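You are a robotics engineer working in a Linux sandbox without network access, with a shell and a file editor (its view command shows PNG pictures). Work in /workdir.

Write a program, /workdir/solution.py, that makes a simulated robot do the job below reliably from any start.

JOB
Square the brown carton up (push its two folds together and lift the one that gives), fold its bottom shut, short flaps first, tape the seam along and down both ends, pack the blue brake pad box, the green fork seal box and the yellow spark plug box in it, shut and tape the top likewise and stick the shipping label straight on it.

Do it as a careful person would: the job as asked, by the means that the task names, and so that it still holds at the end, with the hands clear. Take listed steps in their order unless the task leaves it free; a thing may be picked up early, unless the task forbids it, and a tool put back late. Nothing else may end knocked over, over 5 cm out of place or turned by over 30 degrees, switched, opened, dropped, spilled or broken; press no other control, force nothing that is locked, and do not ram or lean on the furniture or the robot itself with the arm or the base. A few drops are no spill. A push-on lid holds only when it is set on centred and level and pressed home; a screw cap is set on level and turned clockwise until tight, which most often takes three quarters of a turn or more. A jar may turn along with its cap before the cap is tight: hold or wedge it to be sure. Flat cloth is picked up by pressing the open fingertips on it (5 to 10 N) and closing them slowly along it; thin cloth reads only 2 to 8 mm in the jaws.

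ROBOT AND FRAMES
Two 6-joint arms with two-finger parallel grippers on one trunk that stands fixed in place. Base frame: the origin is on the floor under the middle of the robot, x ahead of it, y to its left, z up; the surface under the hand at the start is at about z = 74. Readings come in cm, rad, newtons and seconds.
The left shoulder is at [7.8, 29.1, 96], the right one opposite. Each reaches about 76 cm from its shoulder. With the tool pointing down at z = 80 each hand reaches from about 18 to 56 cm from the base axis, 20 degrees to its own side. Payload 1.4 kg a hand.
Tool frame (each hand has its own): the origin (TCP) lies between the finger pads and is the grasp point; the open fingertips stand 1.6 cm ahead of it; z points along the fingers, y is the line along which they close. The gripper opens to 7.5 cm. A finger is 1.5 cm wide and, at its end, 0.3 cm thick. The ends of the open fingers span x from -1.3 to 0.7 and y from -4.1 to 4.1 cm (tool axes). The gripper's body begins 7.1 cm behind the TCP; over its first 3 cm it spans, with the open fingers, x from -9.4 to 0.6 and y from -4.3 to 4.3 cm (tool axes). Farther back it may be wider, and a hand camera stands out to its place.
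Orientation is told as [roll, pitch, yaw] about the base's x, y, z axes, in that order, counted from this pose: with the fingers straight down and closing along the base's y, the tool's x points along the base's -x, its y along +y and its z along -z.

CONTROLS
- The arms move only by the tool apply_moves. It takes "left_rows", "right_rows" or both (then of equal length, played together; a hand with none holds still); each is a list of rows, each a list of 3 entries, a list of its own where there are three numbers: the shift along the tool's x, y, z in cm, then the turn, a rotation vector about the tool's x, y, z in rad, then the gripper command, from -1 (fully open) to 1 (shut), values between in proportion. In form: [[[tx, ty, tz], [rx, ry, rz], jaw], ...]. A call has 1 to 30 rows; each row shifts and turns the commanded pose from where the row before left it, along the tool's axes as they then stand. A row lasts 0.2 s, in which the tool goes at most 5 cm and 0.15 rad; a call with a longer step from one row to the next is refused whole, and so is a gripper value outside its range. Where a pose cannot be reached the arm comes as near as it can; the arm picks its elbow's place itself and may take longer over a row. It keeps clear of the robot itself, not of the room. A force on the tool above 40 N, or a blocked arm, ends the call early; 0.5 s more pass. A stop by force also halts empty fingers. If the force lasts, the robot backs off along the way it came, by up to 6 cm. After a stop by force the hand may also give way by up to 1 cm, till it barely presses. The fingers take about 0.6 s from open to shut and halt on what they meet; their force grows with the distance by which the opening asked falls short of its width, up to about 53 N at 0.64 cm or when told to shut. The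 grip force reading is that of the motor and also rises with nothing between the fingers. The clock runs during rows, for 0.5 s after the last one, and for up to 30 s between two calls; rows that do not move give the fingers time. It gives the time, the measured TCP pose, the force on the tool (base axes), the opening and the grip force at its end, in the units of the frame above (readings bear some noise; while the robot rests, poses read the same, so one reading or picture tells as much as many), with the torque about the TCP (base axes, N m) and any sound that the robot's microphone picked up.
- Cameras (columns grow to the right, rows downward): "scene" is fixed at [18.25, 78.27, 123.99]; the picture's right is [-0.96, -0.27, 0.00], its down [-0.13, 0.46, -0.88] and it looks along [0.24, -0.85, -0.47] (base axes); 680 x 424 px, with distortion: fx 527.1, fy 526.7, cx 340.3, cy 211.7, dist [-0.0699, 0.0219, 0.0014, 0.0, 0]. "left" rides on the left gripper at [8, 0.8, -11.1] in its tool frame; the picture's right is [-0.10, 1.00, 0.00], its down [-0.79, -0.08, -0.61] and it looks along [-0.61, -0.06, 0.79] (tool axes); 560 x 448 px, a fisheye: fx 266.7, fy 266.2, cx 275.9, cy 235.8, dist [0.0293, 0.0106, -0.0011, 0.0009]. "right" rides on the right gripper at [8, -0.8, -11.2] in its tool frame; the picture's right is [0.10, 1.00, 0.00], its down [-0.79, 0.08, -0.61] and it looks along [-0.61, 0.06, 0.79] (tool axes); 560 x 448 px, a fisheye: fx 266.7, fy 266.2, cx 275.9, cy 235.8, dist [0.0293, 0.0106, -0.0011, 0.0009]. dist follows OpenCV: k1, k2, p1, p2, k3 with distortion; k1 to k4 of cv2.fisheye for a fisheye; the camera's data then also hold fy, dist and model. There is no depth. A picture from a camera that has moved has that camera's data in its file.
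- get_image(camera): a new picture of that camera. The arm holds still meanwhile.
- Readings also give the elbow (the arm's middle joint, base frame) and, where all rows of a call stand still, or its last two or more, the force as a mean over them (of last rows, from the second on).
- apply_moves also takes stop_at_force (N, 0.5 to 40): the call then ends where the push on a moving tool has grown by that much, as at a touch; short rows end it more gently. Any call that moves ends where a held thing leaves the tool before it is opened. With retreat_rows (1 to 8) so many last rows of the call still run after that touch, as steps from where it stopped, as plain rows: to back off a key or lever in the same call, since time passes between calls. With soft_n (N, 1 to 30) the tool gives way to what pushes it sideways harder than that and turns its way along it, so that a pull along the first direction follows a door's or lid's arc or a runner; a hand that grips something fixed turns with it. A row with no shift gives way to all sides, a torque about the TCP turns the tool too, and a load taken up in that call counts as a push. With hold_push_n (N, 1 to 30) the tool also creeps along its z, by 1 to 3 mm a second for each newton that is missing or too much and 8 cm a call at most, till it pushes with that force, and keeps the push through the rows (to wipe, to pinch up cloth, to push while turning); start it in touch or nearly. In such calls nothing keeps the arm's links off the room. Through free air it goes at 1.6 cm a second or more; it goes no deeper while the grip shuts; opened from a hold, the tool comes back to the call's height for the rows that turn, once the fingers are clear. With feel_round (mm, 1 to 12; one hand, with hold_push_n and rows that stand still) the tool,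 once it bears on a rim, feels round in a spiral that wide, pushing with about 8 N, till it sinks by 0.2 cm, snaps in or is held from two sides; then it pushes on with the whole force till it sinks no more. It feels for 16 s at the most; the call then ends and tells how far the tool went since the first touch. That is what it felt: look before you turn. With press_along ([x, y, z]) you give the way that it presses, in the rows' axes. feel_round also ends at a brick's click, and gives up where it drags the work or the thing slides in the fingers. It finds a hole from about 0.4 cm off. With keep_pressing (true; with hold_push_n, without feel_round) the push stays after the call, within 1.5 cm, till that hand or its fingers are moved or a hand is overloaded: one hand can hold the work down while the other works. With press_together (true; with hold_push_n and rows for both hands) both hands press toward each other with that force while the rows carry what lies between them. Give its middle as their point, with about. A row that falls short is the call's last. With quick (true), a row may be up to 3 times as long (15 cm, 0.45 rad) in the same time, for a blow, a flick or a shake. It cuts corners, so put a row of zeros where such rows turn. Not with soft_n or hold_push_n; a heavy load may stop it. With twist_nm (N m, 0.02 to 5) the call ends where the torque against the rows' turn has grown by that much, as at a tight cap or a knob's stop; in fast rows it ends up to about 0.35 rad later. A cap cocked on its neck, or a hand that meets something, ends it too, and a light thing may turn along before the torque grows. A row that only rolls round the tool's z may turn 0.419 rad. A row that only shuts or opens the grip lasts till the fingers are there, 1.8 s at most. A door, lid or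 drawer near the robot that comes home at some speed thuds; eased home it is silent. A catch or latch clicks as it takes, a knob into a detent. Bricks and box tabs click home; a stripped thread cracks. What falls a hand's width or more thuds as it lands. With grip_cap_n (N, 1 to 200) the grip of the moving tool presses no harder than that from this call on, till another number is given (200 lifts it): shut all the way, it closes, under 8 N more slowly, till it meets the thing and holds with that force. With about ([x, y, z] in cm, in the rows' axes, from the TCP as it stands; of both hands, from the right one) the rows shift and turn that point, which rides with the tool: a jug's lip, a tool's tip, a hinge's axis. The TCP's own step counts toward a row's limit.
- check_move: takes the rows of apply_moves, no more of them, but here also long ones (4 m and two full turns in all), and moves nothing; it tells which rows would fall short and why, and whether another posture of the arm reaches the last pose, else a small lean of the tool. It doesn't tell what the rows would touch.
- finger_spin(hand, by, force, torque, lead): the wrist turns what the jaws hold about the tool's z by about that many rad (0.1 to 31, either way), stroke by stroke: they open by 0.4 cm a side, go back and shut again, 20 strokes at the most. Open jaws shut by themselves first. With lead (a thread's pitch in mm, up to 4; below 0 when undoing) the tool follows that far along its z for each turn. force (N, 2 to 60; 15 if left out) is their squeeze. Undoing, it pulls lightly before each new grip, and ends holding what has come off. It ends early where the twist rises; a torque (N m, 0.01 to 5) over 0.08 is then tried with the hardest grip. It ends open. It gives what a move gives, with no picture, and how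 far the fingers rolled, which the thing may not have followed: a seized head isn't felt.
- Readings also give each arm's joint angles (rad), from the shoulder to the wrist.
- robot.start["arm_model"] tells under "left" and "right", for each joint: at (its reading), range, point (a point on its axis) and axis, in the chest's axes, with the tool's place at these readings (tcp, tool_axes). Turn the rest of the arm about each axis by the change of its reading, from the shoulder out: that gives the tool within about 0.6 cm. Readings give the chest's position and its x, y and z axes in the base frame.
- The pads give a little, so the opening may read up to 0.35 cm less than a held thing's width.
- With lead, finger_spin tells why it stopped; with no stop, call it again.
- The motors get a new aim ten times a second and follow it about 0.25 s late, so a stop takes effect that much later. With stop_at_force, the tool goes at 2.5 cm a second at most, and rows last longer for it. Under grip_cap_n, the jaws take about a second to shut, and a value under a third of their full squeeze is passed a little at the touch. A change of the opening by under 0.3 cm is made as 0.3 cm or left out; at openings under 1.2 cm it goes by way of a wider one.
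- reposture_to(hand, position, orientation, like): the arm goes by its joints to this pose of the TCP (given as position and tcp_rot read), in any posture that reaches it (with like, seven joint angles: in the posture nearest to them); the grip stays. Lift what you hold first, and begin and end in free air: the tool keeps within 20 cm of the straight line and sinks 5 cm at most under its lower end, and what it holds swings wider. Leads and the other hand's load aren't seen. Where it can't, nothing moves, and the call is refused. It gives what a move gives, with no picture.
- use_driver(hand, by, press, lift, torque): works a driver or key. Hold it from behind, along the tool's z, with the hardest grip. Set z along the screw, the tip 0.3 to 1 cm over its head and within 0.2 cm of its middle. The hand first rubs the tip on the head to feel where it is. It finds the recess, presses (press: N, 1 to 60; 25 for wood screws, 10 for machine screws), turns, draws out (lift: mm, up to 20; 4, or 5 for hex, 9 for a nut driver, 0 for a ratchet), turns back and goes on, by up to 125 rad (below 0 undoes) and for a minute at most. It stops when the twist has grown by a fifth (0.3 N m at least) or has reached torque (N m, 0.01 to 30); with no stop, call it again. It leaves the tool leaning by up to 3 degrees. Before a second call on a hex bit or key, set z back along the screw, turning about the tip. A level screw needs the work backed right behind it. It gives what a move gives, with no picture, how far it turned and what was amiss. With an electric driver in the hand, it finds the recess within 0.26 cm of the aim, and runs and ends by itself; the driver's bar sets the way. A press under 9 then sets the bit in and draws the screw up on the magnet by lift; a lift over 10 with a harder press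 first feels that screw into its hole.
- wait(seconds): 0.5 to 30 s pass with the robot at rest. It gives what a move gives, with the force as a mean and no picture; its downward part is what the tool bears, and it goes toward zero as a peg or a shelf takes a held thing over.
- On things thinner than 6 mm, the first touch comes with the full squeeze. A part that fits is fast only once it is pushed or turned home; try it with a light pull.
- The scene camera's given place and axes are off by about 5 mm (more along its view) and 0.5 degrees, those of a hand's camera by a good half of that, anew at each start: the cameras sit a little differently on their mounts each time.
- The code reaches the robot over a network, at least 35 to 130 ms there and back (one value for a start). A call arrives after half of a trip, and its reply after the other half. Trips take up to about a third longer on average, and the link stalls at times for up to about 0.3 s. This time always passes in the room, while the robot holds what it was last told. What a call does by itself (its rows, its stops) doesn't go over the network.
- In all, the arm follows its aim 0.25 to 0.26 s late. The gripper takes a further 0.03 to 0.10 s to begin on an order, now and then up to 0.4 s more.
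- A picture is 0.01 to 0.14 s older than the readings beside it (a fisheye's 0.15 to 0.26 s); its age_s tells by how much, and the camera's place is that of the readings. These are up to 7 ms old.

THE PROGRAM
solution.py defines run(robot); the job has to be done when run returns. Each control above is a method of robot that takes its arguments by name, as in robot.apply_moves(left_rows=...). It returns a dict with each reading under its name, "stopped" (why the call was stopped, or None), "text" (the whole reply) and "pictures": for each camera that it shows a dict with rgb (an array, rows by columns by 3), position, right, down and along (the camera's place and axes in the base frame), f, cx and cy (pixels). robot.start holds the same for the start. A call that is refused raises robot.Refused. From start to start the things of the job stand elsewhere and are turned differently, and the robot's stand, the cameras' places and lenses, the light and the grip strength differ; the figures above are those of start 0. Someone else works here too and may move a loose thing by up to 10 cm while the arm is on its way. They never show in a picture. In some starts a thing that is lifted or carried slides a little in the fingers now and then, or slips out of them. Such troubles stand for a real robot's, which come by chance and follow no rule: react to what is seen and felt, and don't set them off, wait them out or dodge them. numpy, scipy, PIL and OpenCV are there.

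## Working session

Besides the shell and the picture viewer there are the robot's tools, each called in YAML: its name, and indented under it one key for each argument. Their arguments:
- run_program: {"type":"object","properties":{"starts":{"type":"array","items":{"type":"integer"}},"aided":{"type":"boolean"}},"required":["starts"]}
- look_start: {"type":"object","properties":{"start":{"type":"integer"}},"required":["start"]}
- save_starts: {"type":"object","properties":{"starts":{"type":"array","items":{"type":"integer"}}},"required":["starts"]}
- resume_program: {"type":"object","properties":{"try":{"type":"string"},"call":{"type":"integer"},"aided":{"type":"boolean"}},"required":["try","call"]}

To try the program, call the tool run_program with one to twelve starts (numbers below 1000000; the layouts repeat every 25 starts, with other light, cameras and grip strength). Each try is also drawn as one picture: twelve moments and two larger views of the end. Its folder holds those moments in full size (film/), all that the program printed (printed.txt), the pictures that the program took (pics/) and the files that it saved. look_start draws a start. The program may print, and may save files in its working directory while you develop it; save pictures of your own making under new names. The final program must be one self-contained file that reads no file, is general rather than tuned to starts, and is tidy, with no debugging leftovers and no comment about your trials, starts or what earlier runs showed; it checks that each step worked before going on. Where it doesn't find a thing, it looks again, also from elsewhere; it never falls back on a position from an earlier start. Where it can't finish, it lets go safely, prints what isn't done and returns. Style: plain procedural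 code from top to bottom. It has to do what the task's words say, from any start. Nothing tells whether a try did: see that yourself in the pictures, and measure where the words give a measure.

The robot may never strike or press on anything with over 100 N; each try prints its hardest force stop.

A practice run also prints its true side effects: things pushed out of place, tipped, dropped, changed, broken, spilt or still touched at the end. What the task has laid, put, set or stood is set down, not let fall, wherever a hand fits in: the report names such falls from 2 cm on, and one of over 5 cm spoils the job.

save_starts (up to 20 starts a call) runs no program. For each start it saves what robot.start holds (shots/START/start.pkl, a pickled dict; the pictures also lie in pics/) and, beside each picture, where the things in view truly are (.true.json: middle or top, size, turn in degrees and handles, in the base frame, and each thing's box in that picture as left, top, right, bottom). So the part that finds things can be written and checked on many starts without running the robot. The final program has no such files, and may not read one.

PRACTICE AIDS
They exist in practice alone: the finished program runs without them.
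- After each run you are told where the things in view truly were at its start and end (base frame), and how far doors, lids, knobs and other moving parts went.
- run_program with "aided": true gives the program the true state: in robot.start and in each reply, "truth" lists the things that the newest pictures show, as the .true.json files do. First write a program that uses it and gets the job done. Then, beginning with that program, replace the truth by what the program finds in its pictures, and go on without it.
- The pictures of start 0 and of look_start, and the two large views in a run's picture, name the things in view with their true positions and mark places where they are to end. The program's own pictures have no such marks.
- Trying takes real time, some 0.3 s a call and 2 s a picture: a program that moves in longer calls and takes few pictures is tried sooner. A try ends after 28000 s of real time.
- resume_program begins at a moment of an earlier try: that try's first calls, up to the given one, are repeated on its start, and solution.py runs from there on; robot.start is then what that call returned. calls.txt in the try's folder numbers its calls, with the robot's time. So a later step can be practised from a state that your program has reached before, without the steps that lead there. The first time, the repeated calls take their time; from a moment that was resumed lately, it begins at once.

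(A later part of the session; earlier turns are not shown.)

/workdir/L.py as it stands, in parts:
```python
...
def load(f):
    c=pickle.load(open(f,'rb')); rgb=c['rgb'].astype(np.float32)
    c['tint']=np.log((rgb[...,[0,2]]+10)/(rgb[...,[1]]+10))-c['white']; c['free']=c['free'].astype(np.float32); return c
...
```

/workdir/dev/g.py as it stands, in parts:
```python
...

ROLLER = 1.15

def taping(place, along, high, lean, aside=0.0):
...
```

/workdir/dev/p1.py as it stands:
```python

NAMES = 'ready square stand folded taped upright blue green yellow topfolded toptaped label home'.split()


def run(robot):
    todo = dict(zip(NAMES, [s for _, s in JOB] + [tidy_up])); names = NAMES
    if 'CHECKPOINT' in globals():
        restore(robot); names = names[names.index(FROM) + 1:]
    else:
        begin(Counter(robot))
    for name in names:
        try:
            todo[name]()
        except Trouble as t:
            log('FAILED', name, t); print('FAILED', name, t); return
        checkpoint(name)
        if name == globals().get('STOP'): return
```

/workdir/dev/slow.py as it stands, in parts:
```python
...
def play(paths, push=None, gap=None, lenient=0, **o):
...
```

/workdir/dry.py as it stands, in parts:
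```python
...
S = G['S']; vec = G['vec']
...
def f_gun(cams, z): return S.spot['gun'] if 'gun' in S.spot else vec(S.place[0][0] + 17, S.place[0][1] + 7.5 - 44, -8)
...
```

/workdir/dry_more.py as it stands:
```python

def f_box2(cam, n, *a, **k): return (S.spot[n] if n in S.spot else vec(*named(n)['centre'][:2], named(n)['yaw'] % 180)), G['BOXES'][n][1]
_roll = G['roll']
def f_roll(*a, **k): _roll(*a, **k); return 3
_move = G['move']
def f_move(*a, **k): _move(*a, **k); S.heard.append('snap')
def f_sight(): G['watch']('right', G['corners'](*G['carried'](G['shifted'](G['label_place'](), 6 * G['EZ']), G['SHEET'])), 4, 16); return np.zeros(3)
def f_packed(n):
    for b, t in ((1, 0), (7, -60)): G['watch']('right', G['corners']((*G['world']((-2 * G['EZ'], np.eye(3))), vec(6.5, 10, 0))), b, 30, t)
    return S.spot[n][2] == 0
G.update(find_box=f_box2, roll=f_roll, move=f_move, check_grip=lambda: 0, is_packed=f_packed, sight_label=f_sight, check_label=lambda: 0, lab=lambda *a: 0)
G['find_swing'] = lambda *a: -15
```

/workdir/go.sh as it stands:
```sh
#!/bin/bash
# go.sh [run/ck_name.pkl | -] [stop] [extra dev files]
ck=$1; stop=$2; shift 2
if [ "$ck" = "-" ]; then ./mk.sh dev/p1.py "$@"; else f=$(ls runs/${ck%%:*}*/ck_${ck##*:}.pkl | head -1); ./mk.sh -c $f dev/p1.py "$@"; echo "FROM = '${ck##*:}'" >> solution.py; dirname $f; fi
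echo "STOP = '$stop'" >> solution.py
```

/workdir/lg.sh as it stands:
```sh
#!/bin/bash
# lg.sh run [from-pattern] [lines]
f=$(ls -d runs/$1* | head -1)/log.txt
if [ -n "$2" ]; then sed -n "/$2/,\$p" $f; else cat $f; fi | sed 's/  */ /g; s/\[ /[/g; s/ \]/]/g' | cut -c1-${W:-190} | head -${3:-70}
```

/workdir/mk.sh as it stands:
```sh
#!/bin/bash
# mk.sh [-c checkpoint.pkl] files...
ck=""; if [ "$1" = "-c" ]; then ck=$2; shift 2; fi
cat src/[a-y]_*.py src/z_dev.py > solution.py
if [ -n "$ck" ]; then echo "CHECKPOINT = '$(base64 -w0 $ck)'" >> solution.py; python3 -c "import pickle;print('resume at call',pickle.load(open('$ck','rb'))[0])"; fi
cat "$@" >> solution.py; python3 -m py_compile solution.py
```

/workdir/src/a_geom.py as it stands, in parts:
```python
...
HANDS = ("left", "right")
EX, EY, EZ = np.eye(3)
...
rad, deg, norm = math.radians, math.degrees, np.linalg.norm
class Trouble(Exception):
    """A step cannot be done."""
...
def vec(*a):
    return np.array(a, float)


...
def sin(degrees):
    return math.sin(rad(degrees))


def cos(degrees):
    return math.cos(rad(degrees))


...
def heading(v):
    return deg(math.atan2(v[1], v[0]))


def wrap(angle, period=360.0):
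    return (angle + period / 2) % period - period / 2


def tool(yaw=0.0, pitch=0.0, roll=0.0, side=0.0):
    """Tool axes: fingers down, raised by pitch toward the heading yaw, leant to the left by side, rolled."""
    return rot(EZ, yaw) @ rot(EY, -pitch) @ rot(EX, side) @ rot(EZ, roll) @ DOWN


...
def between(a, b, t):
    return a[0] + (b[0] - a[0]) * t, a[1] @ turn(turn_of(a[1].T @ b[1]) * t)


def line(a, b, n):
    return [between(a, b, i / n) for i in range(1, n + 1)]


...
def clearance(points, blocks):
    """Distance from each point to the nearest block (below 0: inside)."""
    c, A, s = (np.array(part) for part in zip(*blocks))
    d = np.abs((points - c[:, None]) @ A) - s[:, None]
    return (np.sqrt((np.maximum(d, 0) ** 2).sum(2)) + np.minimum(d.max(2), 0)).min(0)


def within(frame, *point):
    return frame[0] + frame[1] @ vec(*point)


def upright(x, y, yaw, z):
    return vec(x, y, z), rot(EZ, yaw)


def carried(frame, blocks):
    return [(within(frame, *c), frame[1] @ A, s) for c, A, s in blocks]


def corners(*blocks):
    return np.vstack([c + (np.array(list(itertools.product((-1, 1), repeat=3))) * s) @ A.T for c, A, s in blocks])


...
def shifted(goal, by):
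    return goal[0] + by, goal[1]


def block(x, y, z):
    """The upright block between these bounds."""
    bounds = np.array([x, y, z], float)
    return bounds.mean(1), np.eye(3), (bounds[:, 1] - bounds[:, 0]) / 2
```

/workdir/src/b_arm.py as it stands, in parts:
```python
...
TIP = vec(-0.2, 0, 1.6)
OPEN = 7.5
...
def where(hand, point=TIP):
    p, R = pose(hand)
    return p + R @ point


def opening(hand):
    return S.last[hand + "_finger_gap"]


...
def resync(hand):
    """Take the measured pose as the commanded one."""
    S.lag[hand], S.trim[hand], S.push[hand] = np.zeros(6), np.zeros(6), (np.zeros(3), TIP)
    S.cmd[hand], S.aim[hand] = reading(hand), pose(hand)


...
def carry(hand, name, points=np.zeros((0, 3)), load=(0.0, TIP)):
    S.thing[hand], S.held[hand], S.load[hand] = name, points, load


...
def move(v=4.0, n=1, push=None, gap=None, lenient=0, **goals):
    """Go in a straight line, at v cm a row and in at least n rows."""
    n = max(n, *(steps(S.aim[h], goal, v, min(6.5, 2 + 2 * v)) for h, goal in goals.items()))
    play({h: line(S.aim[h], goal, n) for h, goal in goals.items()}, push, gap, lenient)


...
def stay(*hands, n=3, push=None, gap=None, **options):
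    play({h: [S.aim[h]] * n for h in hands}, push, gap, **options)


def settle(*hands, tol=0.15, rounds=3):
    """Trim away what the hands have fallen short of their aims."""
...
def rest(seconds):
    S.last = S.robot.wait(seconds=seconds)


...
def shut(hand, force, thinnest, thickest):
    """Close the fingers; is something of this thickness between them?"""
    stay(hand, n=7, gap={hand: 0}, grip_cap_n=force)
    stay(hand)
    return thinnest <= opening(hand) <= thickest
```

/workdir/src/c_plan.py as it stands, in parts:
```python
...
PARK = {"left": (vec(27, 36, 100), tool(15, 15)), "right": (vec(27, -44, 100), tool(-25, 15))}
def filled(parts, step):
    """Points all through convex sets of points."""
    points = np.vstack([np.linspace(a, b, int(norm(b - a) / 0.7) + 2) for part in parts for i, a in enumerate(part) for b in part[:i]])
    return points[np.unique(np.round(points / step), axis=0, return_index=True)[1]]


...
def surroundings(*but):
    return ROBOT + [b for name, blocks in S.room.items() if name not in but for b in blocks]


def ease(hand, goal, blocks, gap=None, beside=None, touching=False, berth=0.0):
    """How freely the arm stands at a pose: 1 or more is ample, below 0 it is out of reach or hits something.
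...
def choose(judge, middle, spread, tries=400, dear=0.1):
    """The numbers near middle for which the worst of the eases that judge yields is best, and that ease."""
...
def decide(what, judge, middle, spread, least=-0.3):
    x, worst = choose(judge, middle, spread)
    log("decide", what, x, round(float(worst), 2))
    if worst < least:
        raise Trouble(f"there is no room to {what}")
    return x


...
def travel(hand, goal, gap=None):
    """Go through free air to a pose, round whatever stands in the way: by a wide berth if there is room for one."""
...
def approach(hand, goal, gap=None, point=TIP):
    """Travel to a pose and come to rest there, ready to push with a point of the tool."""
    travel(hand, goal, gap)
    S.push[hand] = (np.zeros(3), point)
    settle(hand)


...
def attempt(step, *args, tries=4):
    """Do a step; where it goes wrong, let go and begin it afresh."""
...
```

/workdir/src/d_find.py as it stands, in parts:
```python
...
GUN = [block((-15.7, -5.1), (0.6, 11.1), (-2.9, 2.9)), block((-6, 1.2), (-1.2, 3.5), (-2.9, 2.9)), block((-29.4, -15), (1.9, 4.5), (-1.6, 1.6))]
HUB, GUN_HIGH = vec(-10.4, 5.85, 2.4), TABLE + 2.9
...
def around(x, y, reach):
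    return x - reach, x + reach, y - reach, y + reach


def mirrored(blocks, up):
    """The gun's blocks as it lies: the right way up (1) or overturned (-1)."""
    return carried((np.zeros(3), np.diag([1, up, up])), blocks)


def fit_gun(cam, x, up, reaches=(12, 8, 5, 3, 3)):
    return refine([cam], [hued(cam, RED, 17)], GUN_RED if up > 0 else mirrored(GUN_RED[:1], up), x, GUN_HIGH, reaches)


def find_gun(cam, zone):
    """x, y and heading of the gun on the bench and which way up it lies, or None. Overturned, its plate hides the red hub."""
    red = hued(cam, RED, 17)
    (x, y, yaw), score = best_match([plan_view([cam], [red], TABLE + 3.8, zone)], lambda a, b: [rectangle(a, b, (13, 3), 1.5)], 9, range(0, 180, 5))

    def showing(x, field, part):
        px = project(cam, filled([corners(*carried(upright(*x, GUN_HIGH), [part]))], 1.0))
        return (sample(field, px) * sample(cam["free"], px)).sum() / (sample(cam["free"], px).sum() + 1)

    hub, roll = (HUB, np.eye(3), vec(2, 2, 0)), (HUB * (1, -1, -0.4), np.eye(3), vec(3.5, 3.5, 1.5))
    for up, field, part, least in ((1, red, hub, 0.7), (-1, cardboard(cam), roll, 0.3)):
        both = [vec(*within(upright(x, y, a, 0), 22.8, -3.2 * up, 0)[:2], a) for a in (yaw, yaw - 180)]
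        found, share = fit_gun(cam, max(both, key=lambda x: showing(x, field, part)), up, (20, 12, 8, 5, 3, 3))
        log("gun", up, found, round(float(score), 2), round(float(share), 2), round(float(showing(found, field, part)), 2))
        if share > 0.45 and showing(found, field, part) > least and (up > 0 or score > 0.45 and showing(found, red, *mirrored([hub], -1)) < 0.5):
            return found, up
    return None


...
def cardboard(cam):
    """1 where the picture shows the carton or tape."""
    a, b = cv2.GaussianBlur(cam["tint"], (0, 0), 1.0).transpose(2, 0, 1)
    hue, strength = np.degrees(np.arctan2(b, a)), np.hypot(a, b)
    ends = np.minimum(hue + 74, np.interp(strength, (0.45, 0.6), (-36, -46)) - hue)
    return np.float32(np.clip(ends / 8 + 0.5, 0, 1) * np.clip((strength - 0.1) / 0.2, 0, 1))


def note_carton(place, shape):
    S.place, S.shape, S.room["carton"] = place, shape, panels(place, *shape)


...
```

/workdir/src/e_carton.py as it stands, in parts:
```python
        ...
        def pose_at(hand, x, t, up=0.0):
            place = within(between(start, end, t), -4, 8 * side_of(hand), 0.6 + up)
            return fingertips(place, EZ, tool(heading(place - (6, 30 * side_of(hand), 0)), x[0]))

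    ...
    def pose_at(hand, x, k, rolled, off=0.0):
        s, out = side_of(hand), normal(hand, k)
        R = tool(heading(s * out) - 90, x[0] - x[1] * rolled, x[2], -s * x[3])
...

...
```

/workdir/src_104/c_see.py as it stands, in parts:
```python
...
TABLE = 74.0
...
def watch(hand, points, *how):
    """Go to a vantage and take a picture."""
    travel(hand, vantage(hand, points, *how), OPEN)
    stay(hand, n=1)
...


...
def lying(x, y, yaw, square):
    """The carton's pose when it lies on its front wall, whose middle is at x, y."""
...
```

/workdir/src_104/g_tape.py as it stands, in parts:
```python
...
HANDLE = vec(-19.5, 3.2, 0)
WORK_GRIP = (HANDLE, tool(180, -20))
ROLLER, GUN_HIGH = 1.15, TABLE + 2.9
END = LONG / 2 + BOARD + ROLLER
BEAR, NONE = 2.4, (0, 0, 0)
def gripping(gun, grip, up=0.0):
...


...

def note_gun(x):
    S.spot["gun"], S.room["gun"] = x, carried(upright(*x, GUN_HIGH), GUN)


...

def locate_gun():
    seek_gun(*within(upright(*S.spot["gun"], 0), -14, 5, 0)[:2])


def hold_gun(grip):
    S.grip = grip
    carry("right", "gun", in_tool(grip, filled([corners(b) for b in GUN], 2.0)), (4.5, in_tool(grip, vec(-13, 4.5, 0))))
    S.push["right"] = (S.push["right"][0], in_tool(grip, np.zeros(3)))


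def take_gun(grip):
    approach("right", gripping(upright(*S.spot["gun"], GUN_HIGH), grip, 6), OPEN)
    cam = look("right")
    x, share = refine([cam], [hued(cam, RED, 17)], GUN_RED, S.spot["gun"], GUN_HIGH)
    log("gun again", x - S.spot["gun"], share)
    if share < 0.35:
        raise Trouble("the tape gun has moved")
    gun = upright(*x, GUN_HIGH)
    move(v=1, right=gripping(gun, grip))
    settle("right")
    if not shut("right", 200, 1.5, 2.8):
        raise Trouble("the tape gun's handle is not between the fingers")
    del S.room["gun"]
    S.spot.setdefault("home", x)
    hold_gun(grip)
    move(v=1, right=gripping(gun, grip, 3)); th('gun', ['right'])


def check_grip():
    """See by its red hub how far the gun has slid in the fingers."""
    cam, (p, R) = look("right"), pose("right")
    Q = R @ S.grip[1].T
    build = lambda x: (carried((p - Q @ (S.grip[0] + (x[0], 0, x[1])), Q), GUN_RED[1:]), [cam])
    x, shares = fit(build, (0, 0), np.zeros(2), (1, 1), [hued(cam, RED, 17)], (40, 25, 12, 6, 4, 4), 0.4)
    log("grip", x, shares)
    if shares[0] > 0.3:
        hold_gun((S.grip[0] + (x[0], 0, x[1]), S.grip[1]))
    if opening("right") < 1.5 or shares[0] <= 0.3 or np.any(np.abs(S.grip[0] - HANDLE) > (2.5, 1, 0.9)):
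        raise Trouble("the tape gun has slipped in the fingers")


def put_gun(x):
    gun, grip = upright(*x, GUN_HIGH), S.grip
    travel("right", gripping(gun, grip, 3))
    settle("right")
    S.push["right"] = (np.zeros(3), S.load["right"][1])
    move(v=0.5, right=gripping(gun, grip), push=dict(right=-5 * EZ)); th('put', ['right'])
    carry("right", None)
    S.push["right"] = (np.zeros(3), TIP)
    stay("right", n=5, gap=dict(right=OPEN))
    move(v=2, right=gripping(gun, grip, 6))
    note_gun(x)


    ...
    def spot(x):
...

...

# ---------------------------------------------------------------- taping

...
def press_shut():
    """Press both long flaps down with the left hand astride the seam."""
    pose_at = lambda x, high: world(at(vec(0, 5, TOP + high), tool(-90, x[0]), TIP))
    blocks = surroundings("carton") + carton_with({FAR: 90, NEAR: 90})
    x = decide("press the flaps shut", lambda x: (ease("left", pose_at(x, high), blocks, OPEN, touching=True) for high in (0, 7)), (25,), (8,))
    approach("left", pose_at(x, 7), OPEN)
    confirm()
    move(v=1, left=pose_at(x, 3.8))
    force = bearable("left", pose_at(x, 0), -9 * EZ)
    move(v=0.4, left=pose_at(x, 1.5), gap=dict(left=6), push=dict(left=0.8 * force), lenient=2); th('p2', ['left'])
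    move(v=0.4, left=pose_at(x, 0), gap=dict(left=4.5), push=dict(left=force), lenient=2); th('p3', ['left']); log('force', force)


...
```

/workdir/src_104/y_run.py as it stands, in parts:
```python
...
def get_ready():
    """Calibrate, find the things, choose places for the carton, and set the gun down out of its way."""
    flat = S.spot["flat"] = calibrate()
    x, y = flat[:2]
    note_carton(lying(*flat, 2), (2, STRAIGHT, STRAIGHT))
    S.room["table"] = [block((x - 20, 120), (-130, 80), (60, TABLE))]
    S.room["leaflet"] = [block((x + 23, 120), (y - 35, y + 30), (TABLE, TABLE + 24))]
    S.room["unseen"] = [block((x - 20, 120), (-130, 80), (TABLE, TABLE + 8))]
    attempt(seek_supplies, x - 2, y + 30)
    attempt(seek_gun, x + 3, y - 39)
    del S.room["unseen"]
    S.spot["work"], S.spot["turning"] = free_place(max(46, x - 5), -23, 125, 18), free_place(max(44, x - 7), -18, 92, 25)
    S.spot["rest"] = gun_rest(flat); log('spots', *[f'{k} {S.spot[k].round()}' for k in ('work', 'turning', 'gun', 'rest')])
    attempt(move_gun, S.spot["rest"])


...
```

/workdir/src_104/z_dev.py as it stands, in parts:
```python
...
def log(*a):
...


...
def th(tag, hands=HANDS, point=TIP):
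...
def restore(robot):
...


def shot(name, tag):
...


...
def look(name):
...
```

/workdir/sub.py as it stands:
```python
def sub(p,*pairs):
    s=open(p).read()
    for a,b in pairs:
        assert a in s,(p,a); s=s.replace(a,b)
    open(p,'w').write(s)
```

```bash
cd /workdir && python3 - <<'E'
from sub import sub
sub('src/d_find.py',("cardboard(cam), roll, 0.3)","cardboard(cam), roll, 0.12)"),("vec(3.5, 3.5, 1.5)","vec(4.5, 4.5, 1.5)"))
s=open('src/g_tape.py').read()
cut=lambda a,b: s[s.index(a):s.index(b)]
sub('src/g_tape.py',
("ROLLER, GUN_HIGH = 1.15, TABLE + 2.9\nEND =","ROLLER = 1.15\nEND ="),
(cut('def note_gun','def hold_gun'),'''def note_gun(x, up=1):
    S.spot["gun"], S.room["gun"] = x, carried(upright(*x, GUN_HIGH), mirrored(GUN, up))
    return up


def seek_gun(x, y):
    """Look for the gun round a place, from elsewhere if need be. Tells which way up it lies."""
    S.room.pop("gun", None)
    for turned, reach in ((0, 15), (30, 20), (-20, 24), (10, 30)):
        zone = corners(block((x - reach, x + reach), (y - 0.8 * reach, y + 0.8 * reach), (GUN_HIGH, GUN_HIGH)))
        found = find_gun(watch("right", zone, reach, 12 + reach, turned), around(x, y, reach + 18))
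        if found:
            return note_gun(*found)
    raise Trouble("the tape gun was not found")


def locate_gun():
    """Find the gun again, and turn it over if it has fallen on its back."""
    for _ in range(3):
        if seek_gun(*within(upright(*S.spot["gun"], 0), -14, 3, 0)[:2]) > 0:
            return
        turn_gun_over()
    raise Trouble("the tape gun stays overturned")


'''),
(cut('def take_gun','def check_grip'),'''def grasp_gun(grip, force=200, up=1):
    approach("right", gripping(upright(*S.spot["gun"], GUN_HIGH), grip, 6), OPEN)
    x, share = fit_gun(look("right"), S.spot["gun"], up)
    log("gun again", x - S.spot["gun"], share)
    if share < 0.35:
        raise Trouble("the tape gun has moved")
    move(v=1, right=gripping(upright(*x, GUN_HIGH), grip))
    settle("right")
    if not shut("right", force, 1.5, 2.8):
        raise Trouble("the tape gun's handle is not between the fingers")
    S.spot["gun"] = x
    S.spot.setdefault("home", x)
    del S.room["gun"]


def take_gun(grip):
    grasp_gun(grip)
    hold_gun(grip)
    move(v=1, right=shifted(S.aim["right"], 3 * EZ)); th('gun', ['right'])


'''),
(cut('def put_gun','# ---------------------------------------------------------------- taping'),'''def release_gun(x):
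    """Press the gun onto the bench at x, y and heading, and let go of it."""
    gun = upright(*x, GUN_HIGH)
    S.push["right"] = (np.zeros(3), S.load["right"][1])
    move(v=0.5, right=gripping(gun, S.grip), push=dict(right=-(S.load["right"][0] + 0.5) * EZ)); th('put', ['right'])
    carry("right", None)
    S.push["right"] = (np.zeros(3), TIP)
    stay("right", n=5, gap=dict(right=OPEN))
    move(v=2, right=gripping(gun, S.grip, 6))
    note_gun(x)


def put_gun(x):
    travel("right", gripping(upright(*x, GUN_HIGH), S.grip, 3))
    settle("right")
    release_gun(x)


def move_gun(x):
    """Set the gun down at x, y and heading; if no grip serves for that, take it to its resting place first."""
    goal = x
    if not S.thing["right"]:
        locate_gun()
        blocks = surroundings("gun")
        for goal, rolled in ((x, 0), (x, 180), (S.spot["rest"], 0), (S.spot["rest"], 180)):
            grip = lambda p: (HANDLE - np.clip(p[1], 0, 2) * EX, tool(0, p[0], rolled))
            ways = list(itertools.product((upright(*S.spot["gun"], GUN_HIGH), upright(*goal, GUN_HIGH)), (6, 0)))
            p, worst = choose(lambda p: (ease("right", gripping(gun, grip(p), up), blocks, OPEN) for gun, up in ways), (20, 0), (15, 1)); log('take', rolled, p, worst)
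            if worst > -0.3:
                break
        else:
            raise Trouble("there is no room to take the tape gun")
        take_gun(grip(p))
    put_gun(goal)
    locate_gun()
    if norm(S.spot["gun"][:2] - x[:2]) > 3 or abs(wrap(S.spot["gun"][2] - x[2])) > 8:
        raise Trouble("the tape gun does not lie where it is wanted")


def gun_room(x, blocks):
    """How well the gun would lie at x, y and heading: on the bench, and clear of the blocks."""
    gun = upright(*x, GUN_HIGH)
    return min(*((corners(*carried(gun, GUN[:2])).min(0) - S.spot["corner"])[:2] / 2), clearance(gun[0] + GUN_POINTS @ gun[1].T, blocks).min() / 4)


def handle_at(x):
    """The gun's x, y and heading, from those of its handle."""
    return vec(*within(upright(*x, 0), *-HANDLE)[:2], x[2])


def gun_rest(flat):
    """A place for the gun out of the carton's way, where it can be taken in either grip."""
    base, blocks = lying(*flat, 2), surroundings("gun", "carton", "table")
    busy = [(within(base, 0, -18, 0), base[1], vec(14, 8, 9))] + [(*upright(*S.spot[k], TABLE), vec(17, 13, 9)) for k in ("work", "turning")]

    def judge(x):
        yield gun_room(handle_at(x), busy + blocks)
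        for grip, up in itertools.product(((HANDLE, tool(0, 30)), WORK_GRIP), (0, 6)):
            yield ease("right", gripping(upright(*handle_at(x), GUN_HIGH), grip, up), blocks, OPEN)

    return handle_at(decide("set the gun down", judge, (flat[0] - 11, flat[1] - 50, 30), (5, 5, 15)))


def turn_gun_over(length=26.5, steep=60):
    """Take the overturned gun loosely by its handle's end, raise that till the gun hangs, swing it on, and lay it down the right way up.
    The numbers are where its handle comes to lie, and the hand's lean at the start, at the top and at the end."""
    middle, yaw = within(upright(*S.spot["gun"], 0), -9, -HANDLE[1], 0), S.spot["gun"][2]
    rolled = 180 * (abs(wrap(yaw - heading(middle - (6, -30, 0)))) > 90)
    first = lambda x: (vec(-length, -HANDLE[1], 0), tool(0, x[3], rolled))
    grip = lambda angle, lean: (vec(-length * cos(angle), HANDLE[1], length * sin(angle)), tool(0, lean, 180 - rolled))
    laying = lambda x, angle: gripping(upright(*handle_at(x[:3]), GUN_HIGH), grip(angle, np.interp(angle, (0, steep), (x[5], x[4] + 90 - steep))))
    top = lambda x: gripping(upright(*handle_at(x[:3]), GUN_HIGH), grip(steep, x[4]), 5)

    def raising(x, angle):
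        start = gripping(upright(*S.spot["gun"], GUN_HIGH), first(x))
        p, R = between(start, top(x), 1 - cos(angle))
        return vec(*p[:2], start[0][2] + (top(x)[0][2] - start[0][2]) * sin(angle)), R

    blocks, things = surroundings("gun"), surroundings("gun", "table")

    def judge(x):
        yield ease("right", top(x), blocks, 2.2)
        yield gun_room(handle_at(x[:3]), things)
        for goal in (raising(x, 0), shifted(raising(x, 0), 6 * EZ), laying(x, 0), shifted(laying(x, 0), 6 * EZ)):
            yield ease("right", goal, blocks, OPEN)
        for goal in (raising(x, 35), raising(x, 65), laying(x, steep), shifted(laying(x, steep), 5 * EZ), laying(x, 30)):
            yield ease("right", goal, blocks, 2.2)

    x = decide("turn the gun over", judge, (*middle[:2], yaw + 180, 0, 0, 0), (6, 6, 35, 25, 25, 25))
    travel("left", PARK["left"])
    grasp_gun(first(x), 12, -1)
    S.grip = grip(0, x[5])
    carry("right", "gun", load=(2.5, np.zeros(3)))
    play(dict(right=[raising(x, angle) for angle in np.linspace(0, 65, 30)])); th('raised', ['right']); shot('scene', 'raised')
    carry("right", "gun", load=(4.5, np.zeros(3)))
    play(dict(right=[raising(x, angle) for angle in np.linspace(65, 90, 20)]))
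    rest(2); th('hangs', ['right']); shot('right', 'hangs')
    stay("right", n=6, grip_cap_n=200)
    move(v=1, right=shifted(laying(x, steep), 5 * EZ))
    move(v=0.5, right=laying(x, steep)); th('tilted', ['right']); shot('right', 'tilted')
    carry("right", "gun", load=(2.5, np.zeros(3)))
    stay("right", n=6, grip_cap_n=12)
    play(dict(right=[laying(x, angle) for angle in np.linspace(steep, 2, 30)])); th('laid', ['right'])
    release_gun(handle_at(x[:3]))


'''),
("filled([corners(b) for b in GUN], 2.0)","GUN_POINTS"),
("ROLLER = 1.15\n","GUN_POINTS = filled([corners(b) for b in GUN], 2.0)\nROLLER = 1.15\n"),
("""    locate_gun()
    take_gun(WORK_GRIP)""","""    locate_gun()
    if min(ease("right", gripping(upright(*S.spot["gun"], GUN_HIGH), WORK_GRIP, up), surroundings("gun"), OPEN) for up in (0, 6)) < -0.3:
        move_gun(S.spot["rest"])
    take_gun(WORK_GRIP)"""))
sub('src/y_run.py',("""    note_carton(lying(*flat, 2)""","""    S.spot["corner"] = vec(x - 15, y - 63, 0)
    note_carton(lying(*flat, 2)"""))
E
cat src/z_dev.py | sed -n 1,95p | cut -c1-200; sed -n 45,56p dry.py | cut -c1-220
```

```text
# ---- development helpers
import pickle, base64
np.set_printoptions(precision=2, suppress=True, linewidth=190)


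def log(*a):
    with open('log.txt', 'a') as f:
        print(*a, file=f)


class Counter:
    def __init__(s, robot, n=0):
        s.r, s.n, s.start, s.Refused = robot, n, robot.start, robot.Refused
    def __getattr__(s, k):
        f = getattr(s.r, k)
        def g(*a, **kw):
            s.n += 1
            return f(*a, **kw)
        return g


def trail(h):
    return '%.1f/%.0f' % (norm(S.cmd[h][0] - reading(h)[0]), norm(turn_of(S.cmd[h][1].T @ reading(h)[1])))


def log_reply():
    t = [l for l in S.last['text'].split('\n') if not re.match(r'(left_|right_|time|chest|truth|left joints allow|right joints allow)', l) and l.strip()]
    t = [l for l in t if not l.startswith('stops so far')]
    if t or S.last['stopped']:
        log('   !!', getattr(S.robot, 'n', ''), [trail(h) for h in HANDS], ' | '.join(t)[:220])


def truth(reply=None):
    return {t["name"].replace('brown carton ', ''): t for t in (reply or S.last).get("truth", [])}


def th(tag, hands=HANDS, point=TIP):
    T = truth()
    c = T.get('brown carton') or dict(centre=0, yaw=0, tilt=0)
    ab = lambda k: ''.join(w[0] for w in k.split())[:2]
    log(f'{tag:7s}#{getattr(S.robot, "n", "")}', c['centre'], c['yaw'], c['tilt'], ' '.join(f"{ab(k)}={t['now']:.0f}" for k, t in sorted(T.items(), key=lambda k: k[0].split()[::-1]) if 'now' in t and 
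        *[f"{h[0].upper()}{where(h, point).round(1)} e{(where(h, point) - S.aim[h][0] - S.aim[h][1] @ point).round(1)} F{np.round(S.last[h + '_contact_force']).astype(int)} g{opening(h):.1f} d{trail(h
    return (T.get('left wall') or T.get('right wall') or {}).get('now')


def checkpoint(name, **extra):
    st = {k: v for k, v in vars(S).items() if not k.startswith('__') and k not in ('robot', 'last')}
    pickle.dump((S.robot.n, st, extra), open(f'ck_{name}.pkl', 'wb'))
    log('checkpoint', name, 'call', S.robot.n)


def restore(robot):
    n, st, extra = pickle.loads(base64.b64decode(CHECKPOINT))
    for k, v in st.items():
        setattr(S, k, v)
    S.robot, S.last = Counter(robot, n), robot.start
    return extra


def shot(name, tag):
    cam = look(name)
    pickle.dump({k: v for k, v in cam.items() if k not in ('tint',)} | {'free': cam['free'].astype(np.uint8), 'hand': {h: pose(h) for h in HANDS}, 'white': S.white.get(name), 'truth': truth()}, open(f
    cv2.imwrite(f'p_{tag}.png', cam['rgb'][:, :, ::-1])
    return cam


def keep(cam, tag):
    pickle.dump({k: v for k, v in cam.items() if k not in ('tint',)} | {'free': cam['free'].astype(np.uint8), 'hand': {h: pose(h) for h in HANDS}, 'white': S.white.get(cam['name']), 'truth': truth(), 
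    cv2.imwrite(f'p_{tag}.png', cam['rgb'][:, :, ::-1])


def dev_carton(place, shape):
    T = truth(); B = panels(place, *shape)
    walls = np.array([t['centre'] for k, t in T.items() if re.fullmatch(r'\w+ wall|brown carton', k)])
    if not len(walls): return ()
    mine = np.array([b[0] for b in B[::3]]); d = cdist(walls, mine)
    return 'err', (mine[d.argmin(1)] - walls).mean(0), 'spread %.2f' % np.std(mine[d.argmin(1)] - walls, axis=0).max(), 'sq', (T.get('left wall') or T.get('right wall') or {}).get('now')


_look = look
def look(name):
    cam = _look(name)
    meta = {k: v for k, v in cam.items() if k not in ('tint', 'rgb', 'free')} | dict(
        free=np.packbits(cam['free'] > 0.5), png=cv2.imencode('.png', cam['rgb'], [cv2.IMWRITE_PNG_COMPRESSION, 1])[1], white=S.white.get(name), truth=truth(), hand={h: pose(h) for h in HANDS}, n=geta
        state={k: getattr(S, k) for k in ('cal', 'room', 'spot', 'place', 'shape', 'thing', 'grip')}, gaps={h: opening(h) for h in HANDS})
    with open('cams.pkl', 'ab') as f:
        pickle.dump(meta, f)
    return cam


def lab(tag, hands=HANDS):
    log(f'{tag:7s}#{S.robot.n}', *[f"{h[0].upper()}{where(h).round(1)} e{miss(h).round(1)} F{np.round(S.last[h + '_contact_force']).astype(int)} g{opening(h):.1f}" for h in hands],
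        *[f"{t['centre']} yaw {t['yaw']} tilt {t['tilt']} {t['foot_top_z']}" for k, t in truth().items() if k == 'shipping label'], truth().get('brown carton', {}).get('centre'))
def fake_calibrate():
    for h in ('left', 'right'): G['learn_eye'](G['develop'](h, S.last['pictures'][h]))
    G['swing'](**G['PARK']); T = G['truth'](); c = T.get('brown carton') or T['left top flap']
    return np.array([*c['centre'][:2], 0.0]) - (0 if 'size' in c else np.array([8.5, 3.5, 0]))
G['calibrate'] = fake_calibrate
def named(n): return [t for k, t in G['truth']().items() if k.startswith(n)][0]
def f_box(cams, n, *a, **k): return S.spot[n] if n in S.spot else vec(*named(n)['centre'][:2], named(n)['yaw'] % 180)
def f_tray(*a): y = named('yellow'); return vec(*y['centre'][:2], 74.7), G['rot'](G['EZ'], y['yaw'] + 89), vec(12, 8, 0.7)
def f_gun(cams, z): return S.spot['gun'] if 'gun' in S.spot else vec(S.place[0][0] + 17, S.place[0][1] + 7.5 - 44, -8)
G.update(find_box=f_box, find_tray=f_tray, find_gun=f_gun, find_label=lambda *a: vec(*named('shipping')['centre'][:2], named('shipping')['yaw'] + 90),
         find_carton=lambda cams, place, shape, *a: (place, shape, 1.0), refine=lambda cams, f, b, x, *a, **k: (x, 1.0), keep=lambda *a: 0, hued=lambda *a: 0,
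         look=lambda n: None, th=lambda *a: 0, shut=lambda h, f, a, b: G['stay'](h, gap={h: 0}) or S.last.update({h + '_finger_gap': (a + b) / 2}) or S.robot.r.r.update({h + '_finger_gap': (a + b) / 2}) or True)
```

```bash
cd /workdir && python3 - <<'E'
from sub import sub
sub('dev/p1.py',("restore(robot); names","restore(robot); S.spot.setdefault('corner', S.spot['flat'] - (15, 63, 0)); names"))
sub('dry.py',("def f_gun(cams, z): return S.spot['gun'] if 'gun' in S.spot else vec(S.place[0][0] + 17, S.place[0][1] + 7.5 - 44, -8)","def f_gun(cams, z): return S.spot['gun'] if 'gun' in S.spot else vec(S.place[0][0] + 17, S.place[0][1] + 7.5 - 44, -8), 1"))
E
./go.sh 109_start307:folded taped
```

```text
resume at call 342
runs/109_start307
```

resume_program:
  try: "109_start307"
  call: 342
  aided: true

```text
start 307: the program ran to its end; ended at 870 s after 118 calls; force stops 0; side effects: none; picture: runs/118_start307/film.png
truly, at the start (base frame, cm): brown carton middle [53.0, -17.0, 74.2], turned -90.0 degrees; blue brake pad box middle [45.7, 26.5, 75.8], turned 6.0 degrees; brown carton inside top [48.5, -17.0, 81.8], turned -90.0 degrees; green fork seal box middle [46.9, 11.7, 75.7], turned 5.0 degrees; yellow spark plug box middle [46.8, 19.1, 75.7], turned 7.0 degrees; shipping label middle [63.1, 6.1, 81.5], turned -107.0 degrees; orange spares tray middle [46.4, 19.1, 74.7], turned -84.0 degrees; brown carton left bottom flap middle [44.5, -13.5, 74.8], turned to 0.0 degrees (shut 90.0, open 0.0); brown carton front bottom flap middle [44.1, -17.0, 74.2], turned to 0.0 degrees (shut 90.0, open 0.0); brown carton left wall middle [53.0, -13.5, 74.8], turned to 2.0 degrees (shut 90.0, open 0.0); brown carton back bottom flap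 middle [44.1, -32.0, 75.1], turned to 0.0 degrees (shut 90.0, open 0.0); brown carton right bottom flap middle [44.5, -35.5, 74.4], turned to -0.0 degrees (shut 90.0, open 0.0); brown carton back wall middle [53.0, -32.0, 75.1], turned to 178.0 degrees (shut 90.0, open 0.0); label feeder middle [65.6, 5.3, 77.7], turned -107.0 degrees; brown carton left top flap middle [61.5, -13.5, 74.8], turned to 0.0 degrees (shut 90.0, open 0.0); brown carton right wall middle [53.0, -35.5, 74.4], turned to 2.0 degrees (shut 90.0, open 0.0)
truly, at the end (base frame, cm): brown carton middle [41.0, -25.0, 86.6], turned -54.0 degrees; blue brake pad box middle [45.7, 26.5, 75.8], turned 6.0 degrees; brown carton inside top [47.3, -20.6, 91.1], turned -54.0 degrees; green fork seal box middle [46.9, 11.7, 75.7], turned 5.0 degrees; yellow spark plug box middle [46.8, 19.1, 75.7], turned 7.0 degrees; shipping label middle [63.1, 6.1, 81.5], turned -107.0 degrees; brown carton front bottom flap middle [44.1, -22.8, 91.7], turned to 90.4 degrees (shut 90.0, open 0.0); brown carton left bottom flap middle [43.0, -14.9, 91.0], turned to 94.5 degrees (shut 90.0, open 0.0); brown carton left wall middle [40.9, -11.7, 86.6], turned to 87.8 degrees (shut 90.0, open 0.0); brown carton back bottom flap middle [50.7, -18.8, 91.7], turned to 90.4 degrees (shut 90.0, open 0.0); brown carton right bottom flap middle [51.8, -26.7, 91.2], turned to 92.3 degrees (shut 90.0, open 0.0); brown carton back wall middle [53.8, -16.6, 86.6], turned to 92.2 degrees (shut 90.0, open 0.0); brown carton right wall middle [53.9, -29.9, 86.6], turned to 87.8 degrees (shut 90.0, open 0.0); brown carton left top flap middle [40.9, -11.7, 78.2], turned to -0.0 degrees (shut 90.0, open 0.0); brown carton front top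 flap middle [41.1, -25.0, 77.8], turned to 1.0 degrees (shut 90.0, open 0.0); brown carton back top flap middle [53.8, -16.6, 77.8], turned to 1.2 degrees (shut 90.0, open 0.0)
truly, parts that move: brown carton left bottom flap turns from 90 (shut) to 0 (open) degrees: 0 at the start, 0 to 94.7 on the way, 94.5 at the end; brown carton front bottom flap turns from 90 (shut) to 0 (open) degrees: 0 at the start, 0 to 90.5 on the way, 90.4 at the end; brown carton left wall turns from 90 (shut) to 0 (open) degrees: 2 at the start, 2 to 87.8 on the way, 87.8 at the end; brown carton back bottom flap turns from 90 (shut) to 0 (open) degrees: 0 at the start, 0 to 90.4 on the way, 90.4 at the end; brown carton right bottom flap turns from 90 (shut) to 0 (open) degrees: -0 at the start, -0 to 92.4 on the way, 92.3 at the end; brown carton back wall turns from 90 (shut) to 0 (open) degrees: 178 at the start, 92.2 to 178 on the way, 92.2 at the end; brown carton left top flap turns from 90 (shut) to 0 (open) degrees: 0 at the start, 0 to 0 on the way, -0 at the end; brown carton right wall turns from 90 (shut) to 0 (open) degrees: 2 at the start, 2 to 87.8 on the way, 87.8 at the end
```

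```bash
cd /workdir && W=200 ./lg.sh 118 "" 62 | grep -v "^roll"; python3 - <<'E'
import cv2,glob,numpy as np
fs=[f for t in ('raised','hangs','tilted') for f in glob.glob(f'runs/118*/p_{t}.png')]
ims=[cv2.resize(cv2.imread(f),(560,448)) for f in fs]
if ims: cv2.imwrite('v/a.png',np.hstack(ims))
print(fs)
E
```

```text
== tape 5.8
carton [0.01 0.01 -0.12 91.95 47.91 48.5] [0.94 0.51 0.91] [0.99 0.92 0.99] err [0.18 -0.84 0.] spread 0.11 sq 87.6
gun 1 [58.97 -63.11 25.21] 0.78 0.67 0.96
gun again [-0.23 -0.23 -0.1] 0.6951219512195121
gun #360 [41.4, -25.9, 86.6] -54.0 90 bb=47 fb=47 lb=95 rb=92 ft=1 lw=88 R[40.2 -68.8 78.5] e[0.2 -0.2 0.2] F[0 0 -5] g2.2 d4.4/6
decide press the flaps shut [47.99] 1.0
carton [-0.14 -0.09 0. 91.38] [0.97 0.67 0.91] [0.99 0.84 0.98] err [0.04 -0.92 0.] spread 0.09 sq 87.6
p2 #371 [41.4, -25.9, 86.6] -54.0 90 bb=72 fb=73 lb=95 rb=92 bt=1 ft=1 lw=88 L[45.3 -18.7 94.] e[0.3 -0.3 0.6] F[3 -2 8] g6.0 d5.6/10
 !! 372 ['11.3/19', '3.6/9'] stopped in row 4 (left hand): the arm was blocked (hand on something outside); the commanded pose is now the measured one
regain left True 1.0/2
regain right True 1.1/3
TROUBLE a move was stopped in row 4 (left hand): the arm was blocked (hand on something outside); the commanded pose is now the measured one
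== tape 5.8
put #384 [40.9, -25.1, 86.6] -54.0 90 bb=48 fb=48 lb=95 rb=92 bt=1 ft=1 lw=87 R[40. -68.4 75.2] e[-0.5 0.3 -0.1] F[-1 3 2] g2.2 d1.1/2
carton [-0.32 0.83 0.1 92.32 49.72 47.45] [0.97 0.6 0.87] [0.99 0.92 1.] err [0.2 -0.89 0.] spread 0.12 sq 87.4
gun 1 [59.38 -62.92 24.94] 0.78 0.7 0.96
gun again [-0.28 -0.31 -0.15] 0.6951219512195121
gun #405 [40.9, -25.1, 86.6] -54.0 90 bb=48 fb=48 lb=95 rb=92 bt=1 ft=1 lw=87 R[40.4 -68.6 78.5] e[0.1 -0.3 0.2] F[1 -2 -6] g2.2 d4.5/6
decide press the flaps shut [46.29] 1.0
carton [-0.13 0. 0.43 91.82] [0.98 0.74 0.91] [0.99 0.87 0.98] err [0.07 -0.89 0.] spread 0.07 sq 87.4
p2 #413 [41.0, -25.0, 86.6] -54.0 90 bb=70 fb=73 lb=95 rb=92 bt=1 lw=88 L[44.9 -17.5 94.1] e[0.4 0.2 0.7] F[2 -2 7] g6.0 d5.5/9
p3 #414 [41.0, -25.0, 86.6] -54.0 90 bb=86 fb=87 lb=95 rb=92 bt=1 lw=88 L[45.2 -17.8 92.9] e[0.7 -0.1 1.] F[0 1 9] g4.5 d8.9/15
force [-0. -0. -7.83]
grip [0.02 -0.09] [0.68]
 !! 418 ['8.8/15', '3.4/5'] heard: rip, rip
end #419 [41.0, -25.0, 86.6] -54.0 90 bb=90 fb=90 lb=95 rb=92 bt=1 lw=88 L[45.5 -18.1 92.5] e[1. -0.5 0.6] F[-1 2 9] g4.5 d8.8/15
 !! 421 ['8.9/16', '0.5/0'] heard: rip, rip, rip
 !! 425 ['0.7/1', '1.0/2'] heard: rip, rip, rip
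top #425 [41.0, -25.0, 86.6] -54.0 90 bb=90 fb=90 lb=94 rb=92 ft=1 lw=88 L[27.6 36.1 98.6] e[0. -0. 0.1] F[2 0 2] g4.5 d0.7/1 R[43.3 -13.2 111.9] e[-0.1 0.1 0.1] F[2 1 4] g2.2 d1.0/2
decide steady the carton [-95.09 76.44 5.43 5.73] 1.0
carton [0.14 0.09 -0.66 91.47] [0.96 0.79 0.08] [0.98 0.99] err [0.17 -0.9 0.] spread 0.10 sq 87.8
steady #432 [41.0, -25.0, 86.6] -54.0 90 bb=90 fb=90 lb=94 rb=92 bt=1 lw=88 L[48.9 -14.2 92.8] e[0.1 -0.2 0.1] F[0 0 10] g2.6 d8.2/14 R[43.3 -13.2 111.8] e[-0.1 0.1 0.1] F[2 0 2] g2.2 d1.0/2
grip [-0.04 -0.06] [0.9]
 !! 434 ['8.2/14', '3.4/5'] heard: rip, rip
 !! 440 ['8.2/14', '2.0/5'] heard: rip, rip
end #441 [41.0, -25.0, 86.6] -54.0 90 bb=90 fb=90 lb=94 rb=92 bt=1 ft=1 lw=88 L[49. -14.2 92.8] e[0.3 -0.2 0.1] F[0 -1 11] g2.6 d8.2/14 R[34.9 -0.5 101.7] e[-0. -0.1 0.1] F[-1 -4 -5] g2.2 d2.4/4
 !! 445 ['0.5/1', '1.9/3'] heard: snap
cut #445 [41.0, -25.0, 86.6] -54.0 90 bb=90 fb=90 lb=94 rb=92 bt=1 ft=1 lw=88 L[27.5 36.3 98.6] e[-0.1 0.1 0.1] F[2 0 1] g2.6 d0.5/1 R[29.7 7.3 103.] e[-0.1 0.2 0.1] F[0 -4 -4] g2.2 d1.9/3
put #452 [41.0, -25.0, 86.6] -54.0 90 ft=1 rw=88 R[40. -68.6 75.1] e[-0.5 0.1 -0.] F[-1 2 5] g2.2 d2.2/2
carton [-0. -0.04 0.4 91.78 95.38 87.77] [0.92 0.54 0.76] [0.98 0.97 0.98] err [0.12 -0.86 0.] spread 0.06 sq 87.8
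checkpoint taped call 460
[]
```

View /workdir/runs/118_start307/film.png

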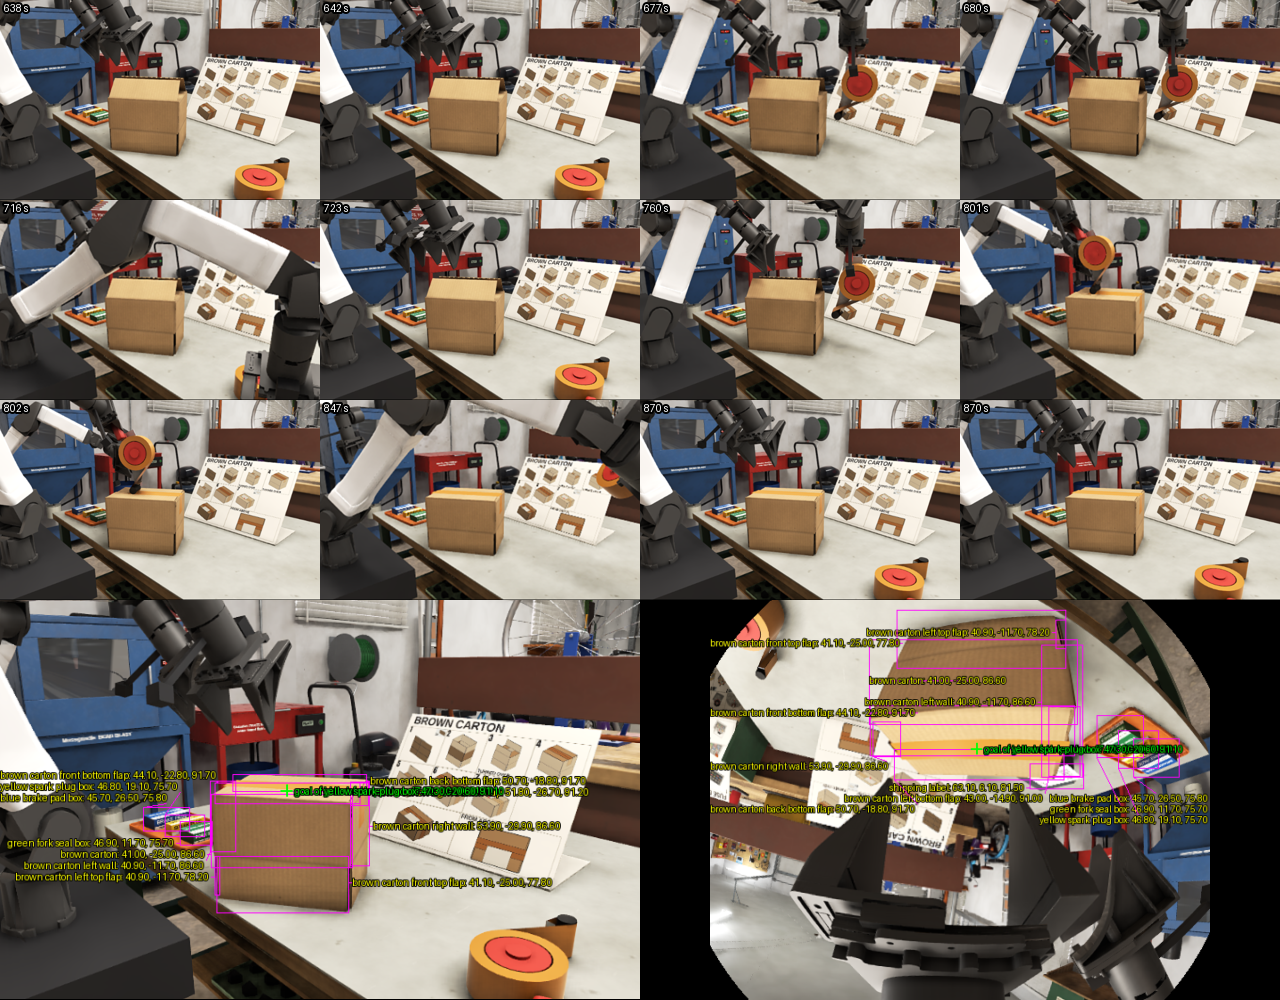

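```bash
cd /workdir && python3 - <<'E'
from sub import sub
sub('src/g_tape.py',("""    move(v=0.4, left=pose_at(x, 0), gap=dict(left=4.5), push=dict(left=force), lenient=2); th('p3', ['left']); log('force', force)""",
"""    play(dict(left=line(pose_at(x, 1.5), pose_at(x, 0), 4) + [pose_at(x, 0)] * 9), dict(left=np.outer(np.interp(range(13), (0, 4, 8, 11), (1, 1.7, 1.7, 1)), force)),
         dict(left=4.2), lenient=2); th('p3', ['left']); log('force', force)"""))
E
cat > dev/flip.py <<'E'

def run(robot):
    restore(robot); S.spot.setdefault('corner', S.spot['flat'] - (15, 63, 0))
    for h in HANDS: resync(h); S.lost.add(h); S.gap[h] = opening(h)
    S.spot['gun'] = vec(*where('right')[:2], 0); del S.room['gun']
    try:
        attempt(tape, 5.8, tries=2)
    except Trouble as t:
        log('FAILED', t)
E
sed -n 358,366p runs/109_start307/calls.txt | cut -c1-150; ./mk.sh -c runs/109_start307/ck_folded.pkl dev/flip.py
```

```text
358 661.5 s apply_moves
359 662.6 s apply_moves
360 669.3 s apply_moves
361 670.0 s reposture_to
362 670.8 s reposture_to
363 672.0 s apply_moves
364 675.7 s apply_moves
365 676.5 s apply_moves
366 676.5 s get_image
resume at call 342
```

resume_program:
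  try: "109_start307"
  call: 362
  aided: true

```text
start 307: the program ran to its end; ended at 707 s after 29 calls; force stops 0; side effects: none; picture: runs/119_start307/film.png
truly, at the start (base frame, cm): brown carton middle [53.0, -17.0, 74.2], turned -90.0 degrees; blue brake pad box middle [45.7, 26.5, 75.8], turned 6.0 degrees; brown carton inside top [48.5, -17.0, 81.8], turned -90.0 degrees; green fork seal box middle [46.9, 11.7, 75.7], turned 5.0 degrees; yellow spark plug box middle [46.8, 19.1, 75.7], turned 7.0 degrees; shipping label middle [63.1, 6.1, 81.5], turned -107.0 degrees; orange spares tray middle [46.4, 19.1, 74.7], turned -84.0 degrees; brown carton left bottom flap middle [44.5, -13.5, 74.8], turned to 0.0 degrees (shut 90.0, open 0.0); brown carton front bottom flap middle [44.1, -17.0, 74.2], turned to 0.0 degrees (shut 90.0, open 0.0); brown carton left wall middle [53.0, -13.5, 74.8], turned to 2.0 degrees (shut 90.0, open 0.0); brown carton back bottom flap middle [44.1, -32.0, 75.1], turned to 0.0 degrees (shut 90.0, open 0.0); brown carton right bottom flap middle [44.5, -35.5, 74.4], turned to -0.0 degrees (shut 90.0, open 0.0); brown carton back wall middle [53.0, -32.0, 75.1], turned to 178.0 degrees (shut 90.0, open 0.0); label feeder middle [65.6, 5.3, 77.7], turned -107.0 degrees; brown carton left top flap middle [61.5, -13.5, 74.8], turned to 0.0 degrees (shut 90.0, open 0.0); brown carton right wall middle [53.0, -35.5, 74.4], turned to 2.0 degrees (shut 90.0, open 0.0)
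truly, at the end (base frame, cm): brown carton middle [41.4, -25.9, 86.6], turned -54.0 degrees; blue brake pad box middle [45.7, 26.5, 75.8], turned 6.0 degrees; brown carton inside top [47.6, -21.4, 91.1], turned -54.0 degrees; green fork seal box middle [46.9, 11.7, 75.7], turned 5.0 degrees; yellow spark plug box middle [46.8, 19.1, 75.7], turned 7.0 degrees; shipping label middle [63.1, 6.1, 81.5], turned -107.0 degrees; brown carton left bottom flap middle [43.4, -15.8, 91.0], turned to 94.7 degrees (shut 90.0, open 0.0); brown carton left wall middle [41.3, -12.6, 86.6], turned to 87.6 degrees (shut 90.0, open 0.0); brown carton front bottom flap middle [43.6, -24.3, 94.3], turned to 46.8 degrees (shut 90.0, open 0.0); brown carton back bottom flap middle [51.9, -19.0, 94.3], turned to 46.9 degrees (shut 90.0, open 0.0); red tape gun middle [51.0, -69.2, 76.9], turned 28.0 degrees; brown carton left top flap middle [41.3, -12.6, 78.2], turned to -0.0 degrees (shut 90.0, open 0.0); brown carton back wall middle [54.2, -17.4, 86.6], turned to 92.4 degrees (shut 90.0, open 0.0); brown carton right bottom flap middle [52.2, -27.6, 91.2], turned to 92.4 degrees (shut 90.0, open 0.0); brown carton front top flap middle [41.4, -25.9, 77.8], turned to 0.9 degrees (shut 90.0, open 0.0); brown carton back top flap middle [54.2, -17.4, 77.8], turned to 0.6 degrees (shut 90.0, open 0.0)
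truly, parts that move: brown carton left bottom flap turns from 90 (shut) to 0 (open) degrees: 0 at the start, 0 to 94.7 on the way, 94.7 at the end; brown carton front bottom flap turns from 90 (shut) to 0 (open) degrees: 0 at the start, 0 to 46.8 on the way, 46.8 at the end; brown carton left wall turns from 90 (shut) to 0 (open) degrees: 2 at the start, 2 to 87.6 on the way, 87.6 at the end; brown carton back bottom flap turns from 90 (shut) to 0 (open) degrees: 0 at the start, 0 to 46.9 on the way, 46.9 at the end; brown carton right bottom flap turns from 90 (shut) to 0 (open) degrees: -0 at the start, -0 to 92.4 on the way, 92.4 at the end; brown carton back wall turns from 90 (shut) to 0 (open) degrees: 178 at the start, 92.4 to 178 on the way, 92.4 at the end; brown carton left top flap turns from 90 (shut) to 0 (open) degrees: 0 at the start, 0 to 0 on the way, -0 at the end; brown carton right wall turns from 90 (shut) to 0 (open) degrees: 2 at the start, 2 to 87.6 on the way, 87.6 at the end
```

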